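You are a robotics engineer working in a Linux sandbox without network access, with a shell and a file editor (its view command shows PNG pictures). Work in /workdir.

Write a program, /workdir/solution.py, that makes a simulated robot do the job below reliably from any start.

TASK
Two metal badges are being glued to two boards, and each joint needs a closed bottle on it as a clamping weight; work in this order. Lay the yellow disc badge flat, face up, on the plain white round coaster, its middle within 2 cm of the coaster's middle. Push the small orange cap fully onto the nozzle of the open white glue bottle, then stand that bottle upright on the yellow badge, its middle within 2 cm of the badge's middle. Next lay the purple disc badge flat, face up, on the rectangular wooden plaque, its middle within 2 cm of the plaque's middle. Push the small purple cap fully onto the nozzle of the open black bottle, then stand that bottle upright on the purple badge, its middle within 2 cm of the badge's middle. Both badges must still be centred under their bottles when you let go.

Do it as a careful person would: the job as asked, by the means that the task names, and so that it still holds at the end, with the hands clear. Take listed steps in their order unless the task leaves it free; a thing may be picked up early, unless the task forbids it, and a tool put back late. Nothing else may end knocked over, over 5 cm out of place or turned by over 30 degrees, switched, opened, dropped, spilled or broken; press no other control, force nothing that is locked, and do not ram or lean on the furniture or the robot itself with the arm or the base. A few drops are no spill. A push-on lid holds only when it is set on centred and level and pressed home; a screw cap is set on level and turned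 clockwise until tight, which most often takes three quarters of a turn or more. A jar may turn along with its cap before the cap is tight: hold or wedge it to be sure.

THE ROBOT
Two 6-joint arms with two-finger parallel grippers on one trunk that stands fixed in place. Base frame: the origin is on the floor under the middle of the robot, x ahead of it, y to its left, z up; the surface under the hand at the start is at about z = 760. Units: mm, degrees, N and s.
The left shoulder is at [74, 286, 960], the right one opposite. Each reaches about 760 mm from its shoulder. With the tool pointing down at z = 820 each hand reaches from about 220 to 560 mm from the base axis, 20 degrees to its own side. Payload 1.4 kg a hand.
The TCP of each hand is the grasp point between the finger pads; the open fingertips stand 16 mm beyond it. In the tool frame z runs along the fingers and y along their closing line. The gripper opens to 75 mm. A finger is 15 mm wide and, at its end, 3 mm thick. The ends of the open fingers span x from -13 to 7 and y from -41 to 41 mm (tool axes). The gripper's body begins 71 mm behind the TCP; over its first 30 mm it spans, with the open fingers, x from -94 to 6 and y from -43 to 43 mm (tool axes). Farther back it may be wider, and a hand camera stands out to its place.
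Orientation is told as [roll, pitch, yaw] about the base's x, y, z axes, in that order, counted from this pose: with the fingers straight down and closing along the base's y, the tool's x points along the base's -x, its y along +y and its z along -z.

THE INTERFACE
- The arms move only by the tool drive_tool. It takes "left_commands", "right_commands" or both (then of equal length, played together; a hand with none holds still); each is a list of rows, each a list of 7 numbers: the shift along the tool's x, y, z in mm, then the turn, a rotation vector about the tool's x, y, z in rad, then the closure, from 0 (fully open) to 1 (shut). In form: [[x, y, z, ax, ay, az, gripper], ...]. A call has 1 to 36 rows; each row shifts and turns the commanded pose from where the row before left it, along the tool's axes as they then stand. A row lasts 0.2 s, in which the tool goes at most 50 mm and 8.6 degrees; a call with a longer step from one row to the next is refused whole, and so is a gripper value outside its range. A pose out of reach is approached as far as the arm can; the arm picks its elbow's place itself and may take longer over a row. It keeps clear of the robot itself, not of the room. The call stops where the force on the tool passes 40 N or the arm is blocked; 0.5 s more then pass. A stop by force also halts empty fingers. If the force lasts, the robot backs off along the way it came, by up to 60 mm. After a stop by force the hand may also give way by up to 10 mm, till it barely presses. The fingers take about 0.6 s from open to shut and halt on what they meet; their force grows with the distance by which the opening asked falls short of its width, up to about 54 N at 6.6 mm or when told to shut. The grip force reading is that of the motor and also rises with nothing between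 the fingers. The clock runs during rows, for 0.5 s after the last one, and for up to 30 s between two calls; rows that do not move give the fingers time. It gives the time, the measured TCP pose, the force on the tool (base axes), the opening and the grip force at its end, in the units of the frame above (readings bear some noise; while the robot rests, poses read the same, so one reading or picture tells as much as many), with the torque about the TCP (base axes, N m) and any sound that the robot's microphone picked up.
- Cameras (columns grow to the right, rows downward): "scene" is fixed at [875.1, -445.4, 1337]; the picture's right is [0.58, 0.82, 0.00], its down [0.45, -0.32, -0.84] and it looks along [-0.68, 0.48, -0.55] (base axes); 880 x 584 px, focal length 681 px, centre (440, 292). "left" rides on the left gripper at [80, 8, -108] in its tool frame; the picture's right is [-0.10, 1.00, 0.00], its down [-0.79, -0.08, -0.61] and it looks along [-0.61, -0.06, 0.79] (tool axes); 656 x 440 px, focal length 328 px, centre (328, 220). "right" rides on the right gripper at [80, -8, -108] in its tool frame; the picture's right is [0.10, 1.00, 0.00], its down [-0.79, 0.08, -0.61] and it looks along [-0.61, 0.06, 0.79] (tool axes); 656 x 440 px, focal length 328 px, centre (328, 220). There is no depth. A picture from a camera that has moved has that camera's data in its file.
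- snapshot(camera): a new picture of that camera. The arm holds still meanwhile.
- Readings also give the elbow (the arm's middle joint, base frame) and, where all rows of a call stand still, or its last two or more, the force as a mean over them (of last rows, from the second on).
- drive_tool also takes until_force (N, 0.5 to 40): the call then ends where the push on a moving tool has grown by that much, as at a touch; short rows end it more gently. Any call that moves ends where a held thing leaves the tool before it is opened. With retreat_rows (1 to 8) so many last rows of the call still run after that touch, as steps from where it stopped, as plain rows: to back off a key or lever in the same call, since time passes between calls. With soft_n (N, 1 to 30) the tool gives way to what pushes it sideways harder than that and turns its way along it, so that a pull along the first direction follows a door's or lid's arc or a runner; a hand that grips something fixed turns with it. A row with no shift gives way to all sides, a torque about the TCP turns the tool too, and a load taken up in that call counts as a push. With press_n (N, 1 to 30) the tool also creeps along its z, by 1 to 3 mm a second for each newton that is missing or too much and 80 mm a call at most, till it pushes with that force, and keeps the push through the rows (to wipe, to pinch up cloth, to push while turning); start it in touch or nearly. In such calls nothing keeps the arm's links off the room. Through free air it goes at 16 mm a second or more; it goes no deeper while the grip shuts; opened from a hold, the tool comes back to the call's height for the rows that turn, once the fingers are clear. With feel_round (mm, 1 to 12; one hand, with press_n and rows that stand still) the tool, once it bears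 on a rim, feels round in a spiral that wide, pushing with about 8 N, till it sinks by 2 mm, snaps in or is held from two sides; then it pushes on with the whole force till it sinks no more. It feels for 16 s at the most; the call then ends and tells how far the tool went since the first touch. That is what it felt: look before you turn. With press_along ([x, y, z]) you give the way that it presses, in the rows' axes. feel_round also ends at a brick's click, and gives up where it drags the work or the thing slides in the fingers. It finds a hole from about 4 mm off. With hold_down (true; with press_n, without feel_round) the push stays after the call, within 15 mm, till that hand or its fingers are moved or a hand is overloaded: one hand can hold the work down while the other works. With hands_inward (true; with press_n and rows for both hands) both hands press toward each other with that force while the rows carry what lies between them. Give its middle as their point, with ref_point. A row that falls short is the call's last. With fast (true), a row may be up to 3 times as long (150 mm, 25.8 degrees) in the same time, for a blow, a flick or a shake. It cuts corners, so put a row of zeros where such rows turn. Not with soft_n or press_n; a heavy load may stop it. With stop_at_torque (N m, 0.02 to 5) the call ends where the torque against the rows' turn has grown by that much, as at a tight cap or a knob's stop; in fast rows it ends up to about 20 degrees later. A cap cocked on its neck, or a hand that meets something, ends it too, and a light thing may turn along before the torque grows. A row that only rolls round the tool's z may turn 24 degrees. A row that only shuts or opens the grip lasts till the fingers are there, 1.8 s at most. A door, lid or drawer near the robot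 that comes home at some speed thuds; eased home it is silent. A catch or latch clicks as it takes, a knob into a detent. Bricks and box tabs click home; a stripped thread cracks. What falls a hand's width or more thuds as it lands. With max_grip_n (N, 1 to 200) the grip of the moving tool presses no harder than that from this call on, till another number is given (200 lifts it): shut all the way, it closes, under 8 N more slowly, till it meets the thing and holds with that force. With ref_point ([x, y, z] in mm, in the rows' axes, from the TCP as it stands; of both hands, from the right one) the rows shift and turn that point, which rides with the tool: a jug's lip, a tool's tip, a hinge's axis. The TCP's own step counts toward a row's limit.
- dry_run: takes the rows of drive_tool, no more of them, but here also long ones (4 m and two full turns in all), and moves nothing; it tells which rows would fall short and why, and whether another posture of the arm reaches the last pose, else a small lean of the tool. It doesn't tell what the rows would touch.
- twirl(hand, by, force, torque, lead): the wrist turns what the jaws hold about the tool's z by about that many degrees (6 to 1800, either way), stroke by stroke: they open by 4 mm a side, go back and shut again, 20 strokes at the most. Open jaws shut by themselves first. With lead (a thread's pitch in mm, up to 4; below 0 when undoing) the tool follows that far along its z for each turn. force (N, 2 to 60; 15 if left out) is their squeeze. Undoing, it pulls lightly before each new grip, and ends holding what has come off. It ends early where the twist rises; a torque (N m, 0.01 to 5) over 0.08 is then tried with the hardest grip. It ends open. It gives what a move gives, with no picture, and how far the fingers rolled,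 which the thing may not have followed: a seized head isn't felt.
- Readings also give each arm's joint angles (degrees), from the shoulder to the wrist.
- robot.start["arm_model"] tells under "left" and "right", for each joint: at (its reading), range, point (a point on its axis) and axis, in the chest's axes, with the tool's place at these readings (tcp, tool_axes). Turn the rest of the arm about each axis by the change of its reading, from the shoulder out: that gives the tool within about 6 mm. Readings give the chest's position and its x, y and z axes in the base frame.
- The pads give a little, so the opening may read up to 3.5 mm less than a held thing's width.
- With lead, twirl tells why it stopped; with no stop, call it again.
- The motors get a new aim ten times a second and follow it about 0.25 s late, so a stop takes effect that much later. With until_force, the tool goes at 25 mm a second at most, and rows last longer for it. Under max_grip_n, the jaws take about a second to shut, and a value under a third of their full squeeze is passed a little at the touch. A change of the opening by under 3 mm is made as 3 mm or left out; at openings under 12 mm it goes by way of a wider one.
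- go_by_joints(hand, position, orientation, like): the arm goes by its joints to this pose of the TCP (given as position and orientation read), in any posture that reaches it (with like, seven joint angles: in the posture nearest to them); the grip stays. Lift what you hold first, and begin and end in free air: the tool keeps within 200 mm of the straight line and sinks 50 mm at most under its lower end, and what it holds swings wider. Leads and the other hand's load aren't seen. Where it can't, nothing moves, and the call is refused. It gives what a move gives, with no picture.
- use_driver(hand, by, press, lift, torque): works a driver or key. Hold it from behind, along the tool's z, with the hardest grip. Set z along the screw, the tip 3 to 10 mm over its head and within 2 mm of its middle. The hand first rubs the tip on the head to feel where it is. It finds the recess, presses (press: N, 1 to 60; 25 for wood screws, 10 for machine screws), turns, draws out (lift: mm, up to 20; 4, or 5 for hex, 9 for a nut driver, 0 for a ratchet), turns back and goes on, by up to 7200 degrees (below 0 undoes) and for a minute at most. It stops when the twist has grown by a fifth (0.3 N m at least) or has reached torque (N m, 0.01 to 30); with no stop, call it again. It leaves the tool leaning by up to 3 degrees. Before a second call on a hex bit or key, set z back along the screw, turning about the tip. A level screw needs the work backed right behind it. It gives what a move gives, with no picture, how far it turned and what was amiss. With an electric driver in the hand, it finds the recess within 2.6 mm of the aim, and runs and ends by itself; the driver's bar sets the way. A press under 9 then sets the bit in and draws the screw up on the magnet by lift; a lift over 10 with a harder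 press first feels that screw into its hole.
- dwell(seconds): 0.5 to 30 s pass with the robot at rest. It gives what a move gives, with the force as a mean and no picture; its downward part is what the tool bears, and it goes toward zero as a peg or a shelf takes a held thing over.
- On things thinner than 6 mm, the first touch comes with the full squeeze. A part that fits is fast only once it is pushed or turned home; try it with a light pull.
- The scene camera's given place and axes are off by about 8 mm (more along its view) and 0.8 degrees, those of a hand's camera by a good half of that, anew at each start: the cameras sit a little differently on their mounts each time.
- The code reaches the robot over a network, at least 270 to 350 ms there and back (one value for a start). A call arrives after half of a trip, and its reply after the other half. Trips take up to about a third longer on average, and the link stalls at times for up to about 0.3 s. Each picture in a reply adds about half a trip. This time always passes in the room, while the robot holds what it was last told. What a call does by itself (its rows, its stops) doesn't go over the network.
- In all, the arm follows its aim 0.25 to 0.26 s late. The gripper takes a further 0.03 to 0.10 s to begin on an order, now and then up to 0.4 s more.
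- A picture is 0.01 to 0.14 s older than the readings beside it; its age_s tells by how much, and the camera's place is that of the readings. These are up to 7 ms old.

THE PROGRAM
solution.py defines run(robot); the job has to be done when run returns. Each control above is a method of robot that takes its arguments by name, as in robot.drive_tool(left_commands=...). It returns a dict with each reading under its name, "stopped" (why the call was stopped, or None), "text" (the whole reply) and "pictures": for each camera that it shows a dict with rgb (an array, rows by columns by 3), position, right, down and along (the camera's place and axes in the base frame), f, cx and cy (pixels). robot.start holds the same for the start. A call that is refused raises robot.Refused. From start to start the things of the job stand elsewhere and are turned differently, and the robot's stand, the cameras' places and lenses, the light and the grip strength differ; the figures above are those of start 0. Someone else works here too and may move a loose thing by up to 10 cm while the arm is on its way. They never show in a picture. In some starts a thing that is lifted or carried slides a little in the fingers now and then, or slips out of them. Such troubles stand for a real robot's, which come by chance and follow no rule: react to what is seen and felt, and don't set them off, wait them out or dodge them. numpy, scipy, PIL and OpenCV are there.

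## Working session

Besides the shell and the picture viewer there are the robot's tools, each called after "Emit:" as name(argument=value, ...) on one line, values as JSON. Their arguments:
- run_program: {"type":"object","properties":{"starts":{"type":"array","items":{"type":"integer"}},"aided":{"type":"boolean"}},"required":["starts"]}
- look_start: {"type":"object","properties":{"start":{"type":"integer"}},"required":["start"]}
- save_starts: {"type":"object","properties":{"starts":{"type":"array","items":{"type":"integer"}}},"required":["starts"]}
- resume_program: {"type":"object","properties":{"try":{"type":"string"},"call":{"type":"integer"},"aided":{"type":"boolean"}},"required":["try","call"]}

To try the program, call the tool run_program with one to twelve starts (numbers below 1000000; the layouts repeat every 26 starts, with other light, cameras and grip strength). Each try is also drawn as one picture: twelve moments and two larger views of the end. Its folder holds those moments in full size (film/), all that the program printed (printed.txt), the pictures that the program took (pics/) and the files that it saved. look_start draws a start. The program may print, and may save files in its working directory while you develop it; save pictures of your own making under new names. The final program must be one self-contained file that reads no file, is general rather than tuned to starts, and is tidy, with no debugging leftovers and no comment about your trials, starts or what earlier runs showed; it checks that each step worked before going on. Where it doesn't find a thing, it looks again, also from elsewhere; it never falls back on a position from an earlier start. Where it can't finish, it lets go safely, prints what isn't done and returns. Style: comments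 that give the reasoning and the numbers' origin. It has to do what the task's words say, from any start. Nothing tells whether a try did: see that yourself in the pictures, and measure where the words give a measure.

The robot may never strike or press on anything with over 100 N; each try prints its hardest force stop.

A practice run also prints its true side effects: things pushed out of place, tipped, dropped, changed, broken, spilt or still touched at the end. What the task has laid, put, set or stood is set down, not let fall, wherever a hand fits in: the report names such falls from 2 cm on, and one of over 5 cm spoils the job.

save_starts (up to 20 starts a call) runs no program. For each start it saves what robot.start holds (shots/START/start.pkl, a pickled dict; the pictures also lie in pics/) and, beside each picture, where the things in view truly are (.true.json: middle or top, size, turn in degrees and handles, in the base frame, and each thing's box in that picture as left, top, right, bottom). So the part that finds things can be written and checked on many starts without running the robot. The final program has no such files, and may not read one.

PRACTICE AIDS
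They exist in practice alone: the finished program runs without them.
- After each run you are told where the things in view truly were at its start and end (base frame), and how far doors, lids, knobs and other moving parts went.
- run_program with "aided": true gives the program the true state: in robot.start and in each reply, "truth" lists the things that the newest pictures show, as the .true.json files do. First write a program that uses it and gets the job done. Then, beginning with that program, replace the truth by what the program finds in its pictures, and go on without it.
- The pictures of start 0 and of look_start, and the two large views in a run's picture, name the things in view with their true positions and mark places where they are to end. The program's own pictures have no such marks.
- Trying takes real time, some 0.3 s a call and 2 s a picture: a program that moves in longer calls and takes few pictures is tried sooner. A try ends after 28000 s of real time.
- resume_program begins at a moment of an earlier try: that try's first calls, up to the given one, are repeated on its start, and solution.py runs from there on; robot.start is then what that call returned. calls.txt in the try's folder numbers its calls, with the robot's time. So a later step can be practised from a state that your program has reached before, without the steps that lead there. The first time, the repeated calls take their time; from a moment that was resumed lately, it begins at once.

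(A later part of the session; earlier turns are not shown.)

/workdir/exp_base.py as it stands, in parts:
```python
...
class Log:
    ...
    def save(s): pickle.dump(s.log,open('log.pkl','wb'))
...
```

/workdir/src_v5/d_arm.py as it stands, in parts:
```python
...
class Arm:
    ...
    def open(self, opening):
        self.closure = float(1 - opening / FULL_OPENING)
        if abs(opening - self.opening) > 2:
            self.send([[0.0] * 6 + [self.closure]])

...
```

Emit:
run_program(starts=[301,302,303,304,305,306,307,308,309,310,311,312], aided=false)

```text
start 301: the program ran to its end; ended at 200 s after 136 calls; force stops 0; side effects: none; picture: runs/034_start301/film.png
truly, at the start (base frame, mm): badge blank middle [410.0, 170.0, 763.0], turned -90.0 degrees; blank coaster middle [500.0, 130.0, 762.0], turned -90.0 degrees; glue bottle middle [500.0, 250.0, 832.0], turned -90.0 degrees; badge blank middle [400.0, -120.0, 763.0], turned -90.0 degrees; wooden plaque middle [500.0, -70.0, 767.0], turned -90.0 degrees; resin bottle middle [500.0, -210.0, 832.0], turned -90.0 degrees; glue bottle cap middle [400.0, -10.0, 773.0], turned -90.0 degrees; resin bottle cap middle [400.0, 70.0, 773.0], turned -90.0 degrees; mailer box middle [500.0, 630.0, 790.0], turned -90.0 degrees; mailer lid middle [608.0, 630.0, 913.0], turned to 105.0 degrees (shut 0.0, open 115.0)
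truly, at the end (base frame, mm): badge blank middle [517.0, 123.0, 767.0], turned -127.0 degrees; blank coaster middle [500.0, 130.0, 762.0], turned -90.0 degrees; glue bottle middle [500.0, 250.0, 832.0], turned -90.0 degrees; badge blank middle [400.0, -120.0, 763.0], turned -90.0 degrees; wooden plaque middle [500.0, -70.0, 767.0], turned -90.0 degrees; resin bottle middle [500.0, -210.0, 832.0], turned -90.0 degrees; mailer box middle [500.0, 630.0, 790.0], turned -90.0 degrees; mailer lid middle [608.0, 630.0, 913.0], turned to 105.0 degrees (shut 0.0, open 115.0); order card middle [620.0, 360.0, 760.0], turned -86.0 degrees; resin bottle cap middle [400.0, 70.0, 773.0], turned -90.0 degrees
truly, parts that move: mailer lid turns from 0 (shut) to 115 (open) degrees: 105 at the start, 105 to 105 on the way, 105 at the end; flamingo pencil pouch zip slider slides from 0 (shut) to 209 (open) mm: 0 at the start, 0 to 0 on the way, 0 at the end; flamingo pencil pouch flap turns from 0 (shut) to 40 (open) degrees: -0 at the start, -0 to -0 on the way, -0 at the end
Bringing the yellow badge to the coaster.
Setback: the yellow badge has been moved.
Bringing the yellow badge to the coaster.
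Setback: the yellow badge has slipped out of the fingers.
Giving up: the yellow badge is nowhere to be seen.
Not done: the yellow badge is not on the coaster.
Not done: the orange cap is not on the white bottle.
Not done: the white bottle is not on the yellow badge.
Not done: the purple badge is not on the plaque.
Not done: the purple cap is not on the black bottle.
Not done: the black bottle is not on the purple badge.

start 302: the program ran to its end; ended at 241 s after 142 calls; force stops 0; side effects: none; picture: runs/034_start302/film.png
truly, at the start (base frame, mm): badge blank middle [410.0, 220.0, 763.0], turned -90.0 degrees; blank coaster middle [500.0, 180.0, 762.0], turned -90.0 degrees; glue bottle middle [500.0, 300.0, 832.0], turned -90.0 degrees; badge blank middle [400.0, -70.0, 763.0], turned -90.0 degrees; wooden plaque middle [500.0, -20.0, 767.0], turned -90.0 degrees; resin bottle middle [500.0, -160.0, 832.0], turned -90.0 degrees; resin bottle cap middle [400.0, 120.0, 773.0], turned -90.0 degrees; glue bottle cap middle [400.0, 40.0, 773.0], turned -90.0 degrees; order card middle [620.0, 410.0, 760.0], turned -86.0 degrees
truly, at the end (base frame, mm): badge blank middle [501.0, 178.0, 767.0], turned -80.0 degrees; blank coaster middle [500.0, 180.0, 762.0], turned -90.0 degrees; glue bottle middle [502.0, 178.0, 842.0], turned -106.0 degrees; wooden plaque middle [500.0, -20.0, 767.0], turned -90.0 degrees; resin bottle middle [502.0, -19.0, 852.0], turned -75.0 degrees; glue bottle cap middle [502.0, 178.0, 905.0], turned -67.0 degrees; order card middle [620.0, 410.0, 760.0], turned -86.0 degrees
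truly, parts that move: flamingo pencil pouch zip slider slides from 0 (shut) to 209 (open) mm: 0 at the start, 0 to 0 on the way, 0 at the end; flamingo pencil pouch flap turns from 0 (shut) to 40 (open) degrees: -0 at the start, -0 to -0 on the way, -0 at the end; mailer lid turns from 0 (shut) to 115 (open) degrees: 105 at the start, 105 to 105 on the way, 105 at the end
Bringing the yellow badge to the coaster.
Bringing the orange cap to the white bottle.
Bringing the white bottle to the yellow badge.
Bringing the purple badge to the plaque.
Bringing the purple cap to the black bottle.
Bringing the black bottle to the purple badge.
Done: both badges are centred on their boards, each under its closed bottle.

start 303: the program ran to its end; ended at 301 s after 172 calls; force stops 0; side effects: none; picture: runs/034_start303/film.png
truly, at the start (base frame, mm): badge blank middle [410.0, 120.0, 763.0], turned -90.0 degrees; blank coaster middle [500.0, 80.0, 762.0], turned -90.0 degrees; glue bottle middle [500.0, 200.0, 832.0], turned -90.0 degrees; badge blank middle [400.0, -170.0, 763.0], turned -90.0 degrees; wooden plaque middle [500.0, -120.0, 767.0], turned -90.0 degrees; resin bottle middle [500.0, -260.0, 832.0], turned -90.0 degrees; glue bottle cap middle [400.0, -60.0, 773.0], turned -90.0 degrees; resin bottle cap middle [400.0, 20.0, 773.0], turned -90.0 degrees; mailer box middle [500.0, 580.0, 790.0], turned -90.0 degrees; mailer lid middle [608.0, 580.0, 913.0], turned to 105.0 degrees (shut 0.0, open 115.0)
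truly, at the end (base frame, mm): badge blank middle [501.0, 81.0, 767.0], turned -89.0 degrees; blank coaster middle [500.0, 80.0, 762.0], turned -90.0 degrees; glue bottle middle [504.0, 79.0, 842.0], turned -109.0 degrees; badge blank middle [500.0, -119.0, 777.0], turned -89.0 degrees; wooden plaque middle [500.0, -120.0, 767.0], turned -90.0 degrees; resin bottle middle [498.0, -120.0, 852.0], turned -75.0 degrees; resin bottle cap middle [498.0, -120.0, 916.0], turned -108.0 degrees; glue bottle cap middle [504.0, 79.0, 905.0], turned -76.0 degrees; order card middle [620.0, 310.0, 760.0], turned -86.0 degrees
truly, parts that move: mailer lid turns from 0 (shut) to 115 (open) degrees: 105 at the start, 105 to 105 on the way, 105 at the end; flamingo pencil pouch zip slider slides from 0 (shut) to 209 (open) mm: 0 at the start, 0 to 0 on the way, 0 at the end; flamingo pencil pouch flap turns from 0 (shut) to 40 (open) degrees: -0 at the start, -0 to -0 on the way, -0 at the end
Bringing the yellow badge to the coaster.
Bringing the orange cap to the white bottle.
Bringing the white bottle to the yellow badge.
Setback: the white bottle has slid in the fingers.
Bringing the white bottle to the yellow badge.
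Bringing the purple badge to the plaque.
Bringing the purple cap to the black bottle.
Bringing the black bottle to the purple badge.
Done: both badges are centred on their boards, each under its closed bottle.

start 304: the program ran to its end; ended at 250 s after 148 calls; force stops 0; side effects: none; picture: runs/034_start304/film.png
truly, at the start (base frame, mm): badge blank middle [360.0, 170.0, 763.0], turned -90.0 degrees; blank coaster middle [450.0, 130.0, 762.0], turned -90.0 degrees; glue bottle middle [450.0, 250.0, 832.0], turned -90.0 degrees; badge blank middle [350.0, -120.0, 763.0], turned -90.0 degrees; wooden plaque middle [450.0, -70.0, 767.0], turned -90.0 degrees; resin bottle middle [450.0, -210.0, 832.0], turned -90.0 degrees; resin bottle cap middle [350.0, 70.0, 773.0], turned -90.0 degrees; glue bottle cap middle [350.0, -10.0, 773.0], turned -90.0 degrees
truly, at the end (base frame, mm): blank coaster middle [450.0, 130.0, 762.0], turned -90.0 degrees; glue bottle middle [454.0, 130.0, 842.0], turned -106.0 degrees; wooden plaque middle [450.0, -70.0, 767.0], turned -90.0 degrees; resin bottle middle [451.0, -71.0, 852.0], turned -73.0 degrees; glue bottle cap middle [454.0, 130.0, 905.0], turned -67.0 degrees; mailer lid middle [558.0, 630.0, 913.0], turned to 105.0 degrees (shut 0.0, open 115.0); mailer box middle [450.0, 630.0, 790.0], turned -90.0 degrees; resin bottle cap middle [451.0, -71.0, 916.0], turned -99.0 degrees; order card middle [570.0, 360.0, 760.0], turned -86.0 degrees; eraser middle [620.0, 500.0, 766.0], turned -70.0 degrees
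truly, parts that move: flamingo pencil pouch zip slider slides from 0 (shut) to 209 (open) mm: 0 at the start, 0 to 0 on the way, 0 at the end; flamingo pencil pouch flap turns from 0 (shut) to 40 (open) degrees: -0 at the start, -0 to -0 on the way, -0 at the end; mailer lid turns from 0 (shut) to 115 (open) degrees: 105 at the start, 105 to 105 on the way, 105 at the end
Bringing the yellow badge to the coaster.
Bringing the orange cap to the white bottle.
Bringing the white bottle to the yellow badge.
Bringing the purple badge to the plaque.
Bringing the purple cap to the black bottle.
Bringing the black bottle to the purple badge.
Done: both badges are centred on their boards, each under its closed bottle.

start 305: the program ran to its end; ended at 268 s after 146 calls; force stops 0; side effects: none; picture: runs/034_start305/film.png
truly, at the start (base frame, mm): badge blank middle [410.0, 170.0, 763.0], turned -90.0 degrees; blank coaster middle [500.0, 130.0, 762.0], turned -90.0 degrees; glue bottle middle [500.0, 250.0, 832.0], turned -90.0 degrees; badge blank middle [400.0, -120.0, 763.0], turned -90.0 degrees; wooden plaque middle [500.0, -70.0, 767.0], turned -90.0 degrees; resin bottle middle [500.0, -210.0, 832.0], turned -90.0 degrees; glue bottle cap middle [400.0, -10.0, 773.0], turned -90.0 degrees; resin bottle cap middle [400.0, 70.0, 773.0], turned -90.0 degrees; mailer box middle [500.0, 630.0, 790.0], turned -90.0 degrees; mailer lid middle [608.0, 630.0, 913.0], turned to 105.0 degrees (shut 0.0, open 115.0)
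truly, at the end (base frame, mm): badge blank middle [500.0, 129.0, 767.0], turned -90.0 degrees; blank coaster middle [500.0, 130.0, 762.0], turned -90.0 degrees; glue bottle middle [502.0, 128.0, 842.0], turned -105.0 degrees; badge blank middle [500.0, -70.0, 777.0], turned -91.0 degrees; wooden plaque middle [500.0, -70.0, 767.0], turned -90.0 degrees; resin bottle middle [499.0, -69.0, 852.0], turned -74.0 degrees; glue bottle cap middle [502.0, 128.0, 905.0], turned -68.0 degrees; resin bottle cap middle [499.0, -69.0, 916.0], turned -98.0 degrees; order card middle [620.0, 360.0, 760.0], turned -86.0 degrees
truly, parts that move: mailer lid turns from 0 (shut) to 115 (open) degrees: 105 at the start, 105 to 105 on the way, 105 at the end; flamingo pencil pouch zip slider slides from 0 (shut) to 209 (open) mm: 0 at the start, 0 to 0 on the way, 0 at the end; flamingo pencil pouch flap turns from 0 (shut) to 40 (open) degrees: -0 at the start, -0 to -0 on the way, -0 at the end
Bringing the yellow badge to the coaster.
Bringing the orange cap to the white bottle.
Bringing the white bottle to the yellow badge.
Bringing the purple badge to the plaque.
Bringing the purple cap to the black bottle.
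Bringing the black bottle to the purple badge.
Done: both badges are centred on their boards, each under its closed bottle.

start 306: the program ran to its end; ended at 252 s after 144 calls; force stops 0; side effects: none; picture: runs/034_start306/film.png
truly, at the start (base frame, mm): badge blank middle [360.0, 170.0, 763.0], turned -90.0 degrees; blank coaster middle [450.0, 130.0, 762.0], turned -90.0 degrees; glue bottle middle [450.0, 250.0, 832.0], turned -90.0 degrees; badge blank middle [350.0, -120.0, 763.0], turned -90.0 degrees; wooden plaque middle [450.0, -70.0, 767.0], turned -90.0 degrees; resin bottle middle [450.0, -210.0, 832.0], turned -90.0 degrees; resin bottle cap middle [350.0, 70.0, 773.0], turned -90.0 degrees; glue bottle cap middle [350.0, -10.0, 773.0], turned -90.0 degrees
truly, at the end (base frame, mm): badge blank middle [450.0, 131.0, 767.0], turned -89.0 degrees; blank coaster middle [450.0, 130.0, 762.0], turned -90.0 degrees; glue bottle middle [451.0, 130.0, 842.0], turned -106.0 degrees; badge blank middle [541.0, -38.0, 777.0], turned -93.0 degrees; wooden plaque middle [541.0, -38.0, 767.0], turned -84.0 degrees; resin bottle middle [540.0, -38.0, 852.0], turned -74.0 degrees; glue bottle cap middle [451.0, 129.0, 905.0], turned -65.0 degrees; mailer lid middle [558.0, 630.0, 913.0], turned to 105.0 degrees (shut 0.0, open 115.0); mailer box middle [450.0, 630.0, 790.0], turned -90.0 degrees; order card middle [570.0, 360.0, 760.0], turned -86.0 degrees; eraser middle [620.0, 500.0, 766.0], turned -70.0 degrees
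truly, parts that move: flamingo pencil pouch zip slider slides from 0 (shut) to 209 (open) mm: 0 at the start, 0 to 0 on the way, 0 at the end; flamingo pencil pouch flap turns from 0 (shut) to 40 (open) degrees: -0 at the start, -0 to -0 on the way, -0 at the end; mailer lid turns from 0 (shut) to 115 (open) degrees: 105 at the start, 105 to 105 on the way, 105 at the end
Bringing the yellow badge to the coaster.
Bringing the orange cap to the white bottle.
Bringing the white bottle to the yellow badge.
Bringing the purple badge to the plaque.
Bringing the purple cap to the black bottle.
Bringing the black bottle to the purple badge.
Done: both badges are centred on their boards, each under its closed bottle.

start 307: the program ran to its end; ended at 272 s after 155 calls; force stops 0; side effects: none; picture: runs/034_start307/film.png
truly, at the start (base frame, mm): badge blank middle [410.0, 220.0, 763.0], turned -90.0 degrees; blank coaster middle [500.0, 180.0, 762.0], turned -90.0 degrees; glue bottle middle [500.0, 300.0, 832.0], turned -90.0 degrees; badge blank middle [400.0, -70.0, 763.0], turned -90.0 degrees; wooden plaque middle [500.0, -20.0, 767.0], turned -90.0 degrees; resin bottle middle [500.0, -160.0, 832.0], turned -90.0 degrees; resin bottle cap middle [400.0, 120.0, 773.0], turned -90.0 degrees; glue bottle cap middle [400.0, 40.0, 773.0], turned -90.0 degrees
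truly, at the end (base frame, mm): badge blank middle [500.0, 179.0, 767.0], turned -80.0 degrees; blank coaster middle [500.0, 180.0, 762.0], turned -90.0 degrees; glue bottle middle [501.0, 178.0, 842.0], turned -105.0 degrees; badge blank middle [499.0, -20.0, 777.0], turned -92.0 degrees; wooden plaque middle [500.0, -20.0, 767.0], turned -90.0 degrees; resin bottle middle [499.0, -19.0, 852.0], turned -79.0 degrees; glue bottle cap middle [501.0, 178.0, 905.0], turned -68.0 degrees; mailer box middle [500.0, 680.0, 790.0], turned -90.0 degrees; order card middle [620.0, 410.0, 760.0], turned -86.0 degrees; mailer lid middle [608.0, 680.0, 913.0], turned to 105.0 degrees (shut 0.0, open 115.0); resin bottle cap middle [499.0, -19.0, 916.0], turned -100.0 degrees
truly, parts that move: flamingo pencil pouch zip slider slides from 0 (shut) to 209 (open) mm: 0 at the start, 0 to 0 on the way, 0 at the end; flamingo pencil pouch flap turns from 0 (shut) to 40 (open) degrees: -0 at the start, -0 to -0 on the way, -0 at the end; mailer lid turns from 0 (shut) to 115 (open) degrees: 105 at the start, 105 to 105 on the way, 105 at the end
Bringing the yellow badge to the coaster.
Bringing the orange cap to the white bottle.
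Bringing the white bottle to the yellow badge.
Bringing the purple badge to the plaque.
Bringing the purple cap to the black bottle.
Bringing the black bottle to the purple badge.
Setback: the black bottle has slid in the fingers.
Setback: the black bottle has slipped out of the fingers.
Bringing the black bottle to the purple badge.
Done: both badges are centred on their boards, each under its closed bottle.

start 308: the program ran to its end; ended at 273 s after 155 calls; force stops 0; side effects: none; picture: runs/034_start308/film.png
truly, at the start (base frame, mm): badge blank middle [360.0, 270.0, 763.0], turned -90.0 degrees; blank coaster middle [450.0, 230.0, 762.0], turned -90.0 degrees; glue bottle middle [450.0, 350.0, 832.0], turned -90.0 degrees; badge blank middle [350.0, -20.0, 763.0], turned -90.0 degrees; wooden plaque middle [450.0, 30.0, 767.0], turned -90.0 degrees; resin bottle middle [450.0, -110.0, 832.0], turned -90.0 degrees; resin bottle cap middle [350.0, 170.0, 773.0], turned -90.0 degrees; glue bottle cap middle [350.0, 90.0, 773.0], turned -90.0 degrees; flamingo pencil pouch flap middle [640.0, -78.0, 773.0], turned to -0.0 degrees (shut 0.0, open 40.0); gem painting kit middle [717.0, -139.0, 770.0], turned -90.0 degrees; order card middle [570.0, 460.0, 760.0], turned -86.0 degrees; mesh zip pouch flap middle [783.0, -278.0, 765.0], turned to -0.0 degrees (shut 0.0, open 40.0); mesh zip pouch middle [784.0, -276.0, 763.0], turned -90.0 degrees; satin pouch middle [761.0, -120.0, 762.0], turned -90.0 degrees; postal scale middle [610.0, -660.0, 769.0], turned -90.0 degrees
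truly, at the end (base frame, mm): badge blank middle [451.0, 229.0, 767.0], turned -70.0 degrees; blank coaster middle [450.0, 230.0, 762.0], turned -90.0 degrees; glue bottle middle [453.0, 231.0, 842.0], turned -108.0 degrees; badge blank middle [452.0, 31.0, 777.0], turned -82.0 degrees; wooden plaque middle [450.0, 30.0, 767.0], turned -90.0 degrees; resin bottle middle [455.0, 30.0, 852.0], turned -78.0 degrees; glue bottle cap middle [453.0, 231.0, 905.0], turned -65.0 degrees; order card middle [570.0, 460.0, 760.0], turned -86.0 degrees; resin bottle cap middle [455.0, 30.0, 916.0], turned -114.0 degrees; mailer lid middle [558.0, 730.0, 913.0], turned to 105.0 degrees (shut 0.0, open 115.0); mailer box middle [450.0, 730.0, 790.0], turned -90.0 degrees
truly, parts that move: flamingo pencil pouch flap turns from 0 (shut) to 40 (open) degrees: -0 at the start, -0 to -0 on the way, -0 at the end; mesh zip pouch flap turns from 0 (shut) to 40 (open) degrees: -0 at the start, -0 to -0 on the way, -0 at the end; mailer lid turns from 0 (shut) to 115 (open) degrees: 105 at the start, 105 to 105 on the way, 105 at the end; flamingo pencil pouch zip slider slides from 0 (shut) to 209 (open) mm: 0 at the start, 0 to 0 on the way, 0 at the end
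Bringing the yellow badge to the coaster.
Bringing the orange cap to the white bottle.
Bringing the white bottle to the yellow badge.
Bringing the purple badge to the plaque.
Bringing the purple cap to the black bottle.
Bringing the black bottle to the purple badge.
Done: both badges are centred on their boards, each under its closed bottle.

start 309: the program ran to its end; ended at 281 s after 168 calls; force stops 0; side effects: none; picture: runs/034_start309/film.png
truly, at the start (base frame, mm): badge blank middle [360.0, 220.0, 763.0], turned -90.0 degrees; blank coaster middle [450.0, 180.0, 762.0], turned -90.0 degrees; glue bottle middle [450.0, 300.0, 832.0], turned -90.0 degrees; badge blank middle [350.0, -70.0, 763.0], turned -90.0 degrees; wooden plaque middle [450.0, -20.0, 767.0], turned -90.0 degrees; resin bottle middle [450.0, -160.0, 832.0], turned -90.0 degrees; resin bottle cap middle [350.0, 120.0, 773.0], turned -90.0 degrees; glue bottle cap middle [350.0, 40.0, 773.0], turned -90.0 degrees
truly, at the end (base frame, mm): badge blank middle [452.0, 179.0, 767.0], turned -80.0 degrees; blank coaster middle [450.0, 180.0, 762.0], turned -90.0 degrees; glue bottle middle [453.0, 177.0, 842.0], turned -107.0 degrees; wooden plaque middle [450.0, -20.0, 767.0], turned -90.0 degrees; resin bottle middle [450.0, -21.0, 852.0], turned -78.0 degrees; glue bottle cap middle [453.0, 177.0, 905.0], turned -66.0 degrees; order card middle [570.0, 410.0, 760.0], turned -86.0 degrees; mailer box middle [450.0, 680.0, 790.0], turned -90.0 degrees; resin bottle cap middle [450.0, -21.0, 916.0], turned -91.0 degrees
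truly, parts that move: flamingo pencil pouch zip slider slides from 0 (shut) to 209 (open) mm: 0 at the start, 0 to 0 on the way, 0 at the end; flamingo pencil pouch flap turns from 0 (shut) to 40 (open) degrees: -0 at the start, -0 to -0 on the way, -0 at the end; mailer lid turns from 0 (shut) to 115 (open) degrees: 105 at the start, 105 to 105 on the way, 105 at the end
Bringing the yellow badge to the coaster.
Bringing the orange cap to the white bottle.
Bringing the white bottle to the yellow badge.
Bringing the purple badge to the plaque.
Bringing the purple cap to the black bottle.
Bringing the black bottle to the purple badge.
Setback: the black bottle has slid in the fingers.
Bringing the black bottle to the purple badge.
Done: both badges are centred on their boards, each under its closed bottle.

start 310: the program ran to its end; ended at 261 s after 146 calls; force stops 0; side effects: none; picture: runs/034_start310/film.png
truly, at the start (base frame, mm): badge blank middle [310.0, 120.0, 763.0], turned -90.0 degrees; blank coaster middle [400.0, 80.0, 762.0], turned -90.0 degrees; glue bottle middle [400.0, 200.0, 832.0], turned -90.0 degrees; badge blank middle [300.0, -170.0, 763.0], turned -90.0 degrees; wooden plaque middle [400.0, -120.0, 767.0], turned -90.0 degrees; resin bottle middle [400.0, -260.0, 832.0], turned -90.0 degrees; resin bottle cap middle [300.0, 20.0, 773.0], turned -90.0 degrees; glue bottle cap middle [300.0, -60.0, 773.0], turned -90.0 degrees; flamingo pencil pouch flap middle [590.0, -228.0, 773.0], turned to -0.0 degrees (shut 0.0, open 40.0); toy brick box middle [609.0, -52.0, 775.0], turned -170.0 degrees; square highlighter middle [631.0, -100.0, 767.0], turned 87.0 degrees; flamingo pencil pouch zip slider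 middle [646.0, -131.0, 785.0], slid to 0.0 (shut 0.0, open 209.0); square highlighter middle [640.0, -112.0, 767.0], turned 88.0 degrees; order card middle [520.0, 310.0, 760.0], turned -86.0 degrees; wrapped leopard purse middle [652.0, -162.0, 772.0], turned -90.0 degrees
truly, at the end (base frame, mm): badge blank middle [402.0, 79.0, 767.0], turned -86.0 degrees; blank coaster middle [400.0, 80.0, 762.0], turned -90.0 degrees; glue bottle middle [403.0, 78.0, 842.0], turned -107.0 degrees; badge blank middle [399.0, -120.0, 777.0], turned -91.0 degrees; wooden plaque middle [400.0, -120.0, 767.0], turned -90.0 degrees; resin bottle middle [400.0, -119.0, 852.0], turned -69.0 degrees; resin bottle cap middle [400.0, -118.0, 916.0], turned -103.0 degrees; order card middle [520.0, 310.0, 760.0], turned -86.0 degrees; glue bottle cap middle [403.0, 77.0, 905.0], turned -66.0 degrees; flamingo pencil pouch flap middle [590.0, -228.0, 773.0], turned to -0.0 degrees (shut 0.0, open 40.0)
truly, parts that move: flamingo pencil pouch flap turns from 0 (shut) to 40 (open) degrees: -0 at the start, -0 to -0 on the way, -0 at the end; flamingo pencil pouch zip slider slides from 0 (shut) to 209 (open) mm: 0 at the start, 0 to 0 on the way, 0 at the end; mailer lid turns from 0 (shut) to 115 (open) degrees: 105 at the start, 105 to 105 on the way, 105 at the end
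Bringing the yellow badge to the coaster.
Bringing the orange cap to the white bottle.
Bringing the white bottle to the yellow badge.
Bringing the purple badge to the plaque.
Bringing the purple cap to the black bottle.
Bringing the black bottle to the purple badge.
Done: both badges are centred on their boards, each under its closed bottle.

start 311: the program ran to its end; ended at 290 s after 172 calls; force stops 0; side effects: none; picture: runs/034_start311/film.png
truly, at the start (base frame, mm): badge blank middle [360.0, 270.0, 763.0], turned -90.0 degrees; blank coaster middle [450.0, 230.0, 762.0], turned -90.0 degrees; glue bottle middle [450.0, 350.0, 832.0], turned -90.0 degrees; badge blank middle [350.0, -20.0, 763.0], turned -90.0 degrees; wooden plaque middle [450.0, 30.0, 767.0], turned -90.0 degrees; resin bottle middle [450.0, -110.0, 832.0], turned -90.0 degrees; resin bottle cap middle [350.0, 170.0, 773.0], turned -90.0 degrees; glue bottle cap middle [350.0, 90.0, 773.0], turned -90.0 degrees; flamingo pencil pouch flap middle [640.0, -78.0, 773.0], turned to -0.0 degrees (shut 0.0, open 40.0); gem painting kit middle [717.0, -139.0, 770.0], turned -90.0 degrees; mesh zip pouch flap middle [783.0, -278.0, 765.0], turned to -0.0 degrees (shut 0.0, open 40.0); mesh zip pouch middle [784.0, -276.0, 763.0], turned -90.0 degrees; order card middle [570.0, 460.0, 760.0], turned -86.0 degrees; mesh zip pouch zip slider middle [803.0, -375.0, 768.0], slid to 0.0 (shut 0.0, open 181.0); satin pouch middle [761.0, -120.0, 762.0], turned -90.0 degrees; postal scale middle [610.0, -660.0, 769.0], turned -90.0 degrees
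truly, at the end (base frame, mm): blank coaster middle [450.0, 230.0, 762.0], turned -90.0 degrees; glue bottle middle [453.0, 231.0, 842.0], turned -107.0 degrees; badge blank middle [449.0, 30.0, 777.0], turned -81.0 degrees; wooden plaque middle [450.0, 30.0, 767.0], turned -90.0 degrees; resin bottle middle [449.0, 30.0, 852.0], turned -63.0 degrees; glue bottle cap middle [453.0, 231.0, 905.0], turned -63.0 degrees; resin bottle cap middle [449.0, 30.0, 916.0], turned -96.0 degrees
truly, parts that move: flamingo pencil pouch flap turns from 0 (shut) to 40 (open) degrees: -0 at the start, -0 to -0 on the way, -0 at the end; mesh zip pouch flap turns from 0 (shut) to 40 (open) degrees: -0 at the start, -0 to -0 on the way, -0 at the end; mesh zip pouch zip slider slides from 0 (shut) to 181 (open) mm: 0 at the start, 0 to 0 on the way, 0 at the end; flamingo pencil pouch zip slider slides from 0 (shut) to 209 (open) mm: 0 at the start, 0 to 0 on the way, 0 at the end; mailer lid turns from 0 (shut) to 115 (open) degrees: 105 at the start, 105 to 105 on the way, 105 at the end
Bringing the yellow badge to the coaster.
Bringing the orange cap to the white bottle.
Bringing the white bottle to the yellow badge.
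Bringing the purple badge to the plaque.
Bringing the purple cap to the black bottle.
Bringing the black bottle to the purple badge.
Setback: the black bottle has slid in the fingers.
Bringing the black bottle to the purple badge.
Done: both badges are centred on their boards, each under its closed bottle.

start 312: the program ran to its end; ended at 266 s after 156 calls; force stops 0; side effects: none; picture: runs/034_start312/film.png
truly, at the start (base frame, mm): badge blank middle [360.0, 70.0, 763.0], turned -90.0 degrees; blank coaster middle [450.0, 30.0, 762.0], turned -90.0 degrees; glue bottle middle [450.0, 150.0, 832.0], turned -90.0 degrees; badge blank middle [350.0, -220.0, 763.0], turned -90.0 degrees; wooden plaque middle [450.0, -170.0, 767.0], turned -90.0 degrees; resin bottle middle [450.0, -310.0, 832.0], turned -90.0 degrees; glue bottle cap middle [350.0, -110.0, 773.0], turned -90.0 degrees; resin bottle cap middle [350.0, -30.0, 773.0], turned -90.0 degrees; flamingo pencil pouch flap middle [640.0, -278.0, 773.0], turned to -0.0 degrees (shut 0.0, open 40.0)
truly, at the end (base frame, mm): badge blank middle [453.0, 29.0, 767.0], turned -87.0 degrees; blank coaster middle [450.0, 30.0, 762.0], turned -90.0 degrees; glue bottle middle [455.0, 28.0, 842.0], turned -103.0 degrees; badge blank middle [450.0, -170.0, 777.0], turned -87.0 degrees; wooden plaque middle [450.0, -170.0, 767.0], turned -90.0 degrees; resin bottle middle [451.0, -171.0, 852.0], turned -70.0 degrees; resin bottle cap middle [451.0, -171.0, 916.0], turned -102.0 degrees; mailer lid middle [558.0, 530.0, 913.0], turned to 105.0 degrees (shut 0.0, open 115.0); mailer box middle [450.0, 530.0, 790.0], turned -90.0 degrees; order card middle [570.0, 260.0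, 760.0], turned -86.0 degrees; eraser middle [620.0, 400.0, 766.0], turned -70.0 degrees; glue bottle cap middle [455.0, 28.0, 905.0], turned -68.0 degrees; flamingo pencil pouch flap middle [640.0, -278.0, 773.0], turned to -0.0 degrees (shut 0.0, open 40.0)
truly, parts that move: flamingo pencil pouch flap turns from 0 (shut) to 40 (open) degrees: -0 at the start, -0 to -0 on the way, -0 at the end; flamingo pencil pouch zip slider slides from 0 (shut) to 209 (open) mm: 0 at the start, 0 to 0 on the way, 0 at the end; mailer lid turns from 0 (shut) to 115 (open) degrees: 105 at the start, 105 to 105 on the way, 105 at the end
Bringing the yellow badge to the coaster.
Bringing the orange cap to the white bottle.
Bringing the white bottle to the yellow badge.
Bringing the purple badge to the plaque.
Bringing the purple cap to the black bottle.
Bringing the black bottle to the purple badge.
Done: both badges are centred on their boards, each under its closed bottle.
```

View /workdir/runs/034_start301/film.png

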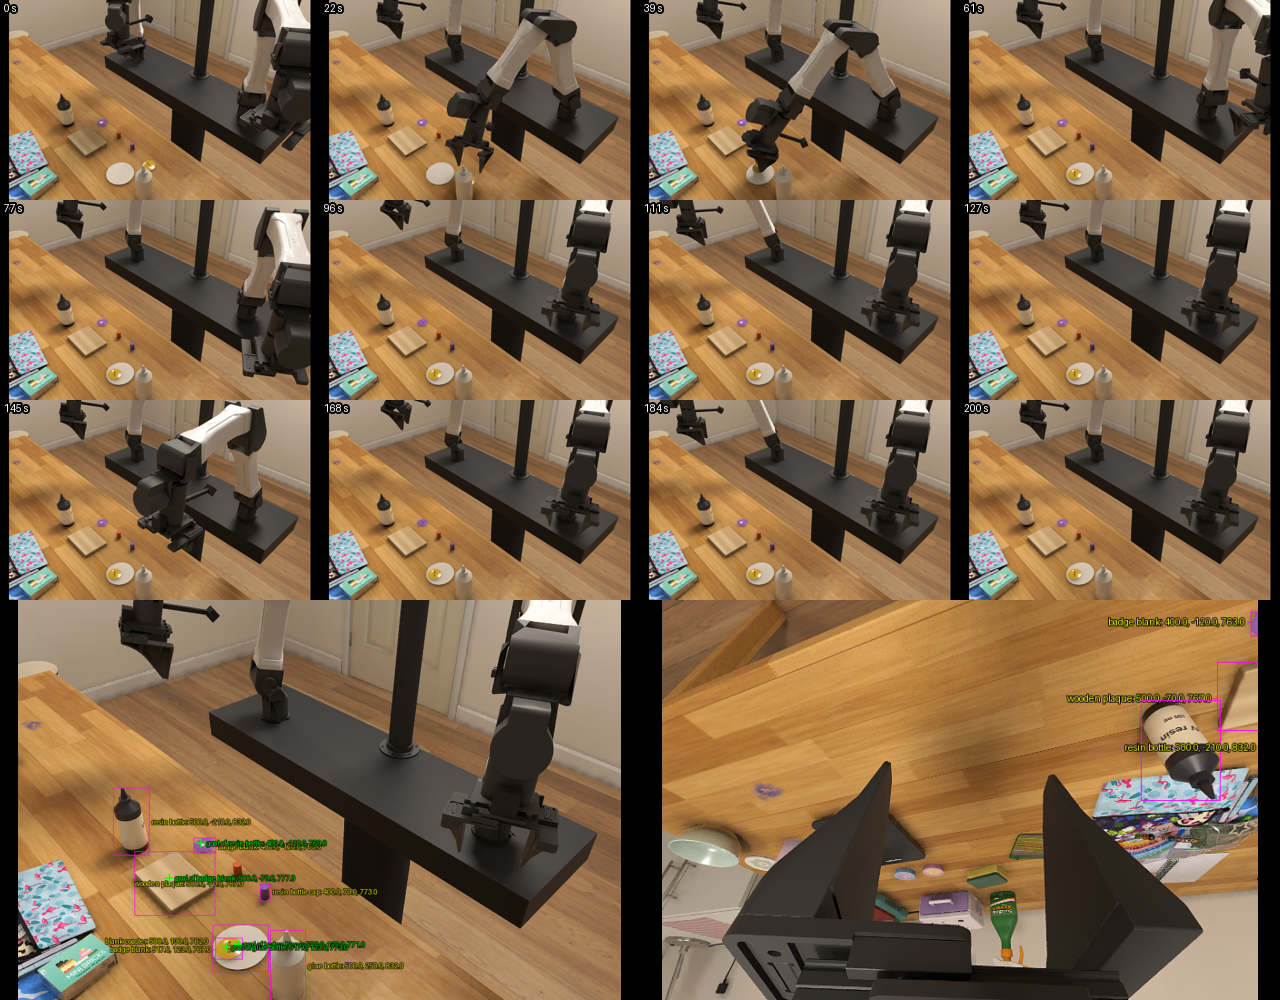

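```bash
cd /workdir && ls runs/034_start301 runs/034_start301/pics | head -80; head -60 runs/034_start301/calls.txt | cut -c1-200; cat replay.py; cat devwrap.py; cat build.py
```

```text
runs/034_start301:
calls.txt
film
film.png
pics
printed.txt
solution.py

runs/034_start301/pics:
000_left.json
000_left.png
000_right.json
000_right.png
000_scene.json
000_scene.png
006_left.json
006_left.png
009_left.json
009_left.png
010_scene.json
010_scene.png
013_left.json
013_left.png
016_left.json
016_left.png
023_left.json
023_left.png
024_scene.json
024_scene.png
027_left.json
027_left.png
029_left.json
029_left.png
036_left.json
036_left.png
037_scene.json
037_scene.png
039_scene.json
039_scene.png
040_left.json
040_left.png
041_right.json
041_right.png
043_left.json
043_left.png
044_scene.json
044_scene.png
046_left.json
046_left.png
047_scene.json
047_scene.png
049_left.json
049_left.png
050_scene.json
050_scene.png
052_left.json
052_left.png
053_scene.json
053_scene.png
055_left.json
055_left.png
056_scene.json
056_scene.png
058_left.json
058_left.png
059_scene.json
059_scene.png
061_left.json
061_left.png
062_scene.json
062_scene.png
064_left.json
064_left.png
065_scene.json
065_scene.png
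068_right.json
068_right.png
069_scene.json
069_scene.png
071_right.json
1 5.3 s drive_tool
2 6.5 s drive_tool
3 10.9 s drive_tool
4 11.2 s snapshot
5 13.4 s drive_tool
6 15.2 s drive_tool
7 15.6 s snapshot
8 16.4 s snapshot
9 18.6 s drive_tool
10 21.3 s drive_tool
11 21.6 s snapshot
12 23.7 s drive_tool
13 24.0 s snapshot
14 25.7 s drive_tool
15 26.9 s drive_tool
16 30.7 s drive_tool
17 32.5 s drive_tool
18 32.8 s snapshot
19 33.8 s snapshot
20 39.3 s drive_tool
21 39.6 s snapshot
22 42.3 s drive_tool
23 42.6 s snapshot
24 44.7 s drive_tool
25 46.6 s drive_tool
26 48.0 s drive_tool
27 49.8 s drive_tool
28 50.1 s snapshot
29 51.3 s snapshot
30 56.0 s drive_tool
31 56.3 s snapshot
32 57.0 s snapshot
33 57.7 s snapshot
34 60.0 s drive_tool
35 60.3 s snapshot
36 61.0 s snapshot
37 64.3 s drive_tool
38 64.7 s snapshot
39 65.5 s snapshot
40 68.1 s drive_tool
41 68.4 s snapshot
42 69.2 s snapshot
43 72.0 s drive_tool
44 72.3 s snapshot
45 73.0 s snapshot
46 75.9 s drive_tool
47 76.2 s snapshot
48 76.8 s snapshot
49 79.8 s drive_tool
50 80.0 s snapshot
51 80.7 s snapshot
52 83.8 s drive_tool
53 84.2 s snapshot
54 85.0 s snapshot
55 89.4 s drive_tool
56 89.7 s snapshot
57 90.3 s snapshot
58 92.8 s drive_tool
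59 94.7 s drive_tool
60 95.0 s snapshot
"""Replay a logged try through the solution that ran (or src with --src); prints what it did and saw."""
from dev import *
from PIL import Image
import traceback
np.set_printoptions(precision=1,suppress=True,linewidth=200)
NAMES={'blank coaster':'coaster','glue bottle':'white bottle','resin bottle':'black bottle','wooden plaque':'plaque','glue bottle cap':'orange cap','resin bottle cap':'purple cap'}
class End(BaseException): pass
class Fake:
    class Refused(Exception): pass
    def __init__(s,d,verbose=True):
        s.d=d; s.log=pickle.load(open(d+'/log.pkl','rb')); s.i=0; s.truth={}; s.verbose=verbose
        s.files=sorted(glob.glob(d+'/pics/*.png')); s.start=s.fill(0); s.job=None
    def fill(s,i):
        o=dict(s.log[i][2]); o['pictures']={c:dict(p) for c,p in o.get('pictures',{}).items()}
        for c,p in o['pictures'].items():
            k=sum(c in e[2].get('pictures',{}) for e in s.log[:i])
            f=[x for x in s.files if x.endswith('_'+c+'.png')][k]
            p['rgb']=np.array(Image.open(f).convert('RGB'))
        for t in o.get('truth') or []:
            k=NAMES.get(t['name'])
            if t['name']=='badge blank':
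                old={n:np.hypot(*(np.array(s.truth[n]['centre'])-t['centre'])[:2]) for n in ('yellow badge','purple badge') if n in s.truth}
                if i==0:
                    ys=sorted(x['centre'][1] for x in o['truth'] if x['name']=='badge blank'); k='yellow badge' if t['centre'][1]==ys[-1] else 'purple badge'
                else: k=min(old,key=old.get)
            if k: s.truth[k]=dict(t,at=i)
        return o
    def __getattr__(s,name):
        def f(**kw):
            s.i+=1
            if s.i>=len(s.log): raise End('log ended')
            n,k,o=s.log[s.i]
            if n!=name or set(k)!=set(kw) or k.get('camera')!=kw.get('camera'): raise End(f'diverged at {s.i}: {n} {list(k)} vs {name} {list(kw)}')
            if 'refused' in o: raise s.Refused(o['refused'])
            return s.fill(s.i)
        return f
def replay(d,src=False,show=(),quiet=False,hook=None):
    ns={}; code=source() if src else open(d+'/solution.py').read().split('# ---- development wrapper')[0]
    exec(compile(code,'sol','exec'),ns); F=Fake(d)
    full=open(d+'/solution.py').read()
    if 'def _setup' in full:
        exec(full[full.index('_PLAN='):full.rindex('def run(robot)')].replace('_log_run=run',''),ns); ns['_setup'](F)
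    pass; rec=spy(ns['World']); ims=[]
    Arm,Rig=ns['Arm'],ns['Rig']; P=(lambda *a:None) if quiet else print
    def caller():
        return '/'.join(f.name for f in traceback.extract_stack() if f.filename=='sol' and f.name not in('run','work','send','drive','bring','look','step'))
    om=Arm.move; goal={}
    def move(self,*g,**k): goal[self]=g[-1]; return om(self,*g,**k)
    Arm.move=move
    osend=Arm.send
    def send(self,rows,**k):
        before=self.tool
        try: return osend(self,rows,**k)
        finally:
            o=F.log[min(F.i,len(F.log)-1)][2]; g=goal.pop(self,None); t=self.tool
            extra=[l for l in o['text'].split('\n') if not l.startswith(('t:','left_','right_','chest','left j','right j','truth'))]
            P(f"{F.i:3d} {self.hand[0]} t{o.get('t',0):.0f} n{len(rows)} {caller()} tcp",t.p,*(('miss',t.p-g.p,np.degrees(ns['turn_of'](t.axes@g.axes.T))) if g else ('went',t.p-before.p)),'F',self.force,'w',self.opening,*[e[:200] for e in extra])
    Arm.send=send
    olook=Rig.look
    def look(self,camera,*a,**k):
        rec.clear(); seen=olook(self,camera,*a,**k); moved=rec.pop('moved',None); w=self.world; v=self.views[camera]
        E={t.name:w.place(t)-F.truth[t.name]['centre'][:2] for t in w.standing() if t.name in F.truth}
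        arm=self.arms.get(camera); txt=''
        if arm and arm.held:
            h=arm.held; pose=arm.tool*h.in_hand
            if h.name in F.truth and F.truth[h.name]['at']==F.i:
                txt+=f" HELD err {pose.carry([0,0,{'cap':13.3,'badge':3,'bottle':72}[h.kind]])-F.truth[h.name]['centre']} tilt true {F.truth[h.name].get('tilt')} est {np.degrees(np.arccos(pose.axes[2,2])):.1f}"
            f=getattr(arm,'last_fit',None)
            if isinstance(f,tuple): f=f[0]
            if f: txt+=f" fit {(f.change*[1,1,1,57,57,57])[[0,4,2]]} sup {f.support:.2f} seen {f.seen:.2f} slid {getattr(f,'slid',0)} total {getattr(h,'slide',0):.1f}"
            else: txt+=' NOFIT'
        P(f"{F.i:3d} LOOK {camera} {caller()} err",w.error(camera)*[1,1,1,57,57,57],*(['MOVED',moved] if moved else []),' '.join(f"{''.join(x[0] for x in t.name.split())+t.name[-1]}{E.get(t.name,w.place(t))}{'' if t not in rec else '' if rec[t].support>.85 else '(%.2f)'%rec[t].support}" for t in self.things.values() if t in seen),txt,*(['UNKNOWN',u] if (u:=[t.name for t in self.things.values() if not t.known]) else []))
        if hook: hook(ns,self,F,camera,seen,rec)
        if F.i in show:
            im=overlay(self,v,F.fill(F.i)['pictures'][camera]['rgb'],rec,1.5 if len(show)>2 else 2); cv2.putText(im,str(F.i),(5,25),0,0.9,(0,255,255),2); ims.append(im)
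        return seen
    Rig.look=look
    try: ns['run'](F)
    except End as e: print(e)
    except Exception: traceback.print_exc()
    if ims:
        from show import grid; grid(ims,2 if len(ims)>1 else 1,'pics/v.png')
if __name__=='__main__':
    a=sys.argv[1].split(':'); d=glob.glob('runs/%03d_start%s'%(int(a[0]),a[1] if len(a)>1 else '*'))[0]
    replay(d,'--src' in sys.argv,[int(a) for a in sys.argv[2:] if a.isdigit()],'-q' in sys.argv)
# ---- development wrapper
import pickle as _pk, traceback as _tb, time as _tm
_plain_run=run
_NAMES={'blank coaster':'coaster','glue bottle':'white bottle','resin bottle':'black bottle','wooden plaque':'plaque','glue bottle cap':'orange cap','resin bottle cap':'purple cap'}
class _Log:
    def __init__(s,robot): s.r=robot; s.start=robot.start; s.Refused=robot.Refused; s.log=[]; s.add('start',{},robot.start)
    def add(s,name,kw,out):
        o=dict(out); o['pictures']={c:{k:v for k,v in p.items() if k!='rgb'} for c,p in out.get('pictures',{}).items()}
        s.log.append((name,kw,o))
    def __getattr__(s,name):
        def f(**kw):
            try: out=getattr(s.r,name)(**kw)
            except s.r.Refused as e: s.log.append((name,kw,{'refused':str(e),'text':''})); raise
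            s.add(name,kw,out); return out
        return f
def run(robot):
    L=_Log(robot)
    try: _plain_run(L)
    except BaseException: _tb.print_exc(file=__import__('sys').stdout); raise
    finally: _pk.dump(L.log,open('log.pkl','wb'))
from dev import *
s=source()
if 'final' not in sys.argv: s+='\n\n'+open('devwrap.py').read()
open('solution.py','w').write(s); print(len(s.splitlines()),'lines')
```

```bash
cd /workdir && cat dev.py | head -80; python3 - <<'E'
from PIL import Image
import glob
d='runs/034_start301/pics/'
ims=[Image.open(d+n).convert('RGB') for n in ('029_left.png','036_left.png','043_left.png','046_left.png')]
W,H=ims[0].size
o=Image.new('RGB',(2*W,2*H+584))
for i,im in enumerate(ims): o.paste(im,((i%2)*W,(i//2)*H))
s=Image.open(d+'044_scene.png').convert('RGB'); o.paste(s,(0,2*H))
o.paste(s.crop((270,460,378,560)).resize((432,400),Image.LANCZOS),(880,2*H))
o.save('pics/v.png')
E
```

```text
import glob,pickle,sys,os,time,json
def source(): return '\n\n'.join(open(f).read().rstrip('\n')+'\n' for f in sorted(glob.glob('/workdir/src/*.py')))
import numpy as np,cv2
def overlay(rig,view,rgb,matches=None,sc=3):
    im=cv2.resize((255*(rgb[:,:,::-1]/255)**.7).astype(np.uint8),None,fx=sc,fy=sc,interpolation=cv2.INTER_CUBIC)
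    def dot(u,col,r=1): cv2.circle(im,tuple(np.clip(np.round(((u+0.5)*sc-0.5)*16),-1e6,1e6).astype(int).tolist()),int(16*r),col,-1,cv2.LINE_AA,4)
    items=[[rig.world.pose(t).carry(p) for p in t.parts()] for t in rig.world.standing()]
    for a in rig.arms.values():
        if a.held: items.append([a.tool.carry(p) for p in a.load_parts()])
    for parts in items:
        P,N=view.outline(parts)
        for u in view.project(P)[0] if len(P) else []: dot(u,(0,255,0),0.9)
    for t,m in (matches or {}).items():
        for u,w in zip(m.targets,m.weights): dot(u,(0,0,255) if w>0.3 else (255,0,0),0.9)
    return im
def crop_at(im,u,half,sc=3):
    x,y=((u+.5)*sc).astype(int); im=np.pad(im,((half,half),(half,half),(0,0))); x=np.clip(x,0,im.shape[1]-2*half); y=np.clip(y,0,im.shape[0]-2*half)
    return im[y:y+2*half,x:x+2*half].copy()
def spy(World):
    rec={}
    old=World.absorb
    def absorb(self,*a):
        rec.update(a[-1]); moved=old(self,*a)
        if moved: rec.setdefault('moved',[]).extend(t.name for t in moved)
        return moved
    World.absorb=absorb
    return rec
```

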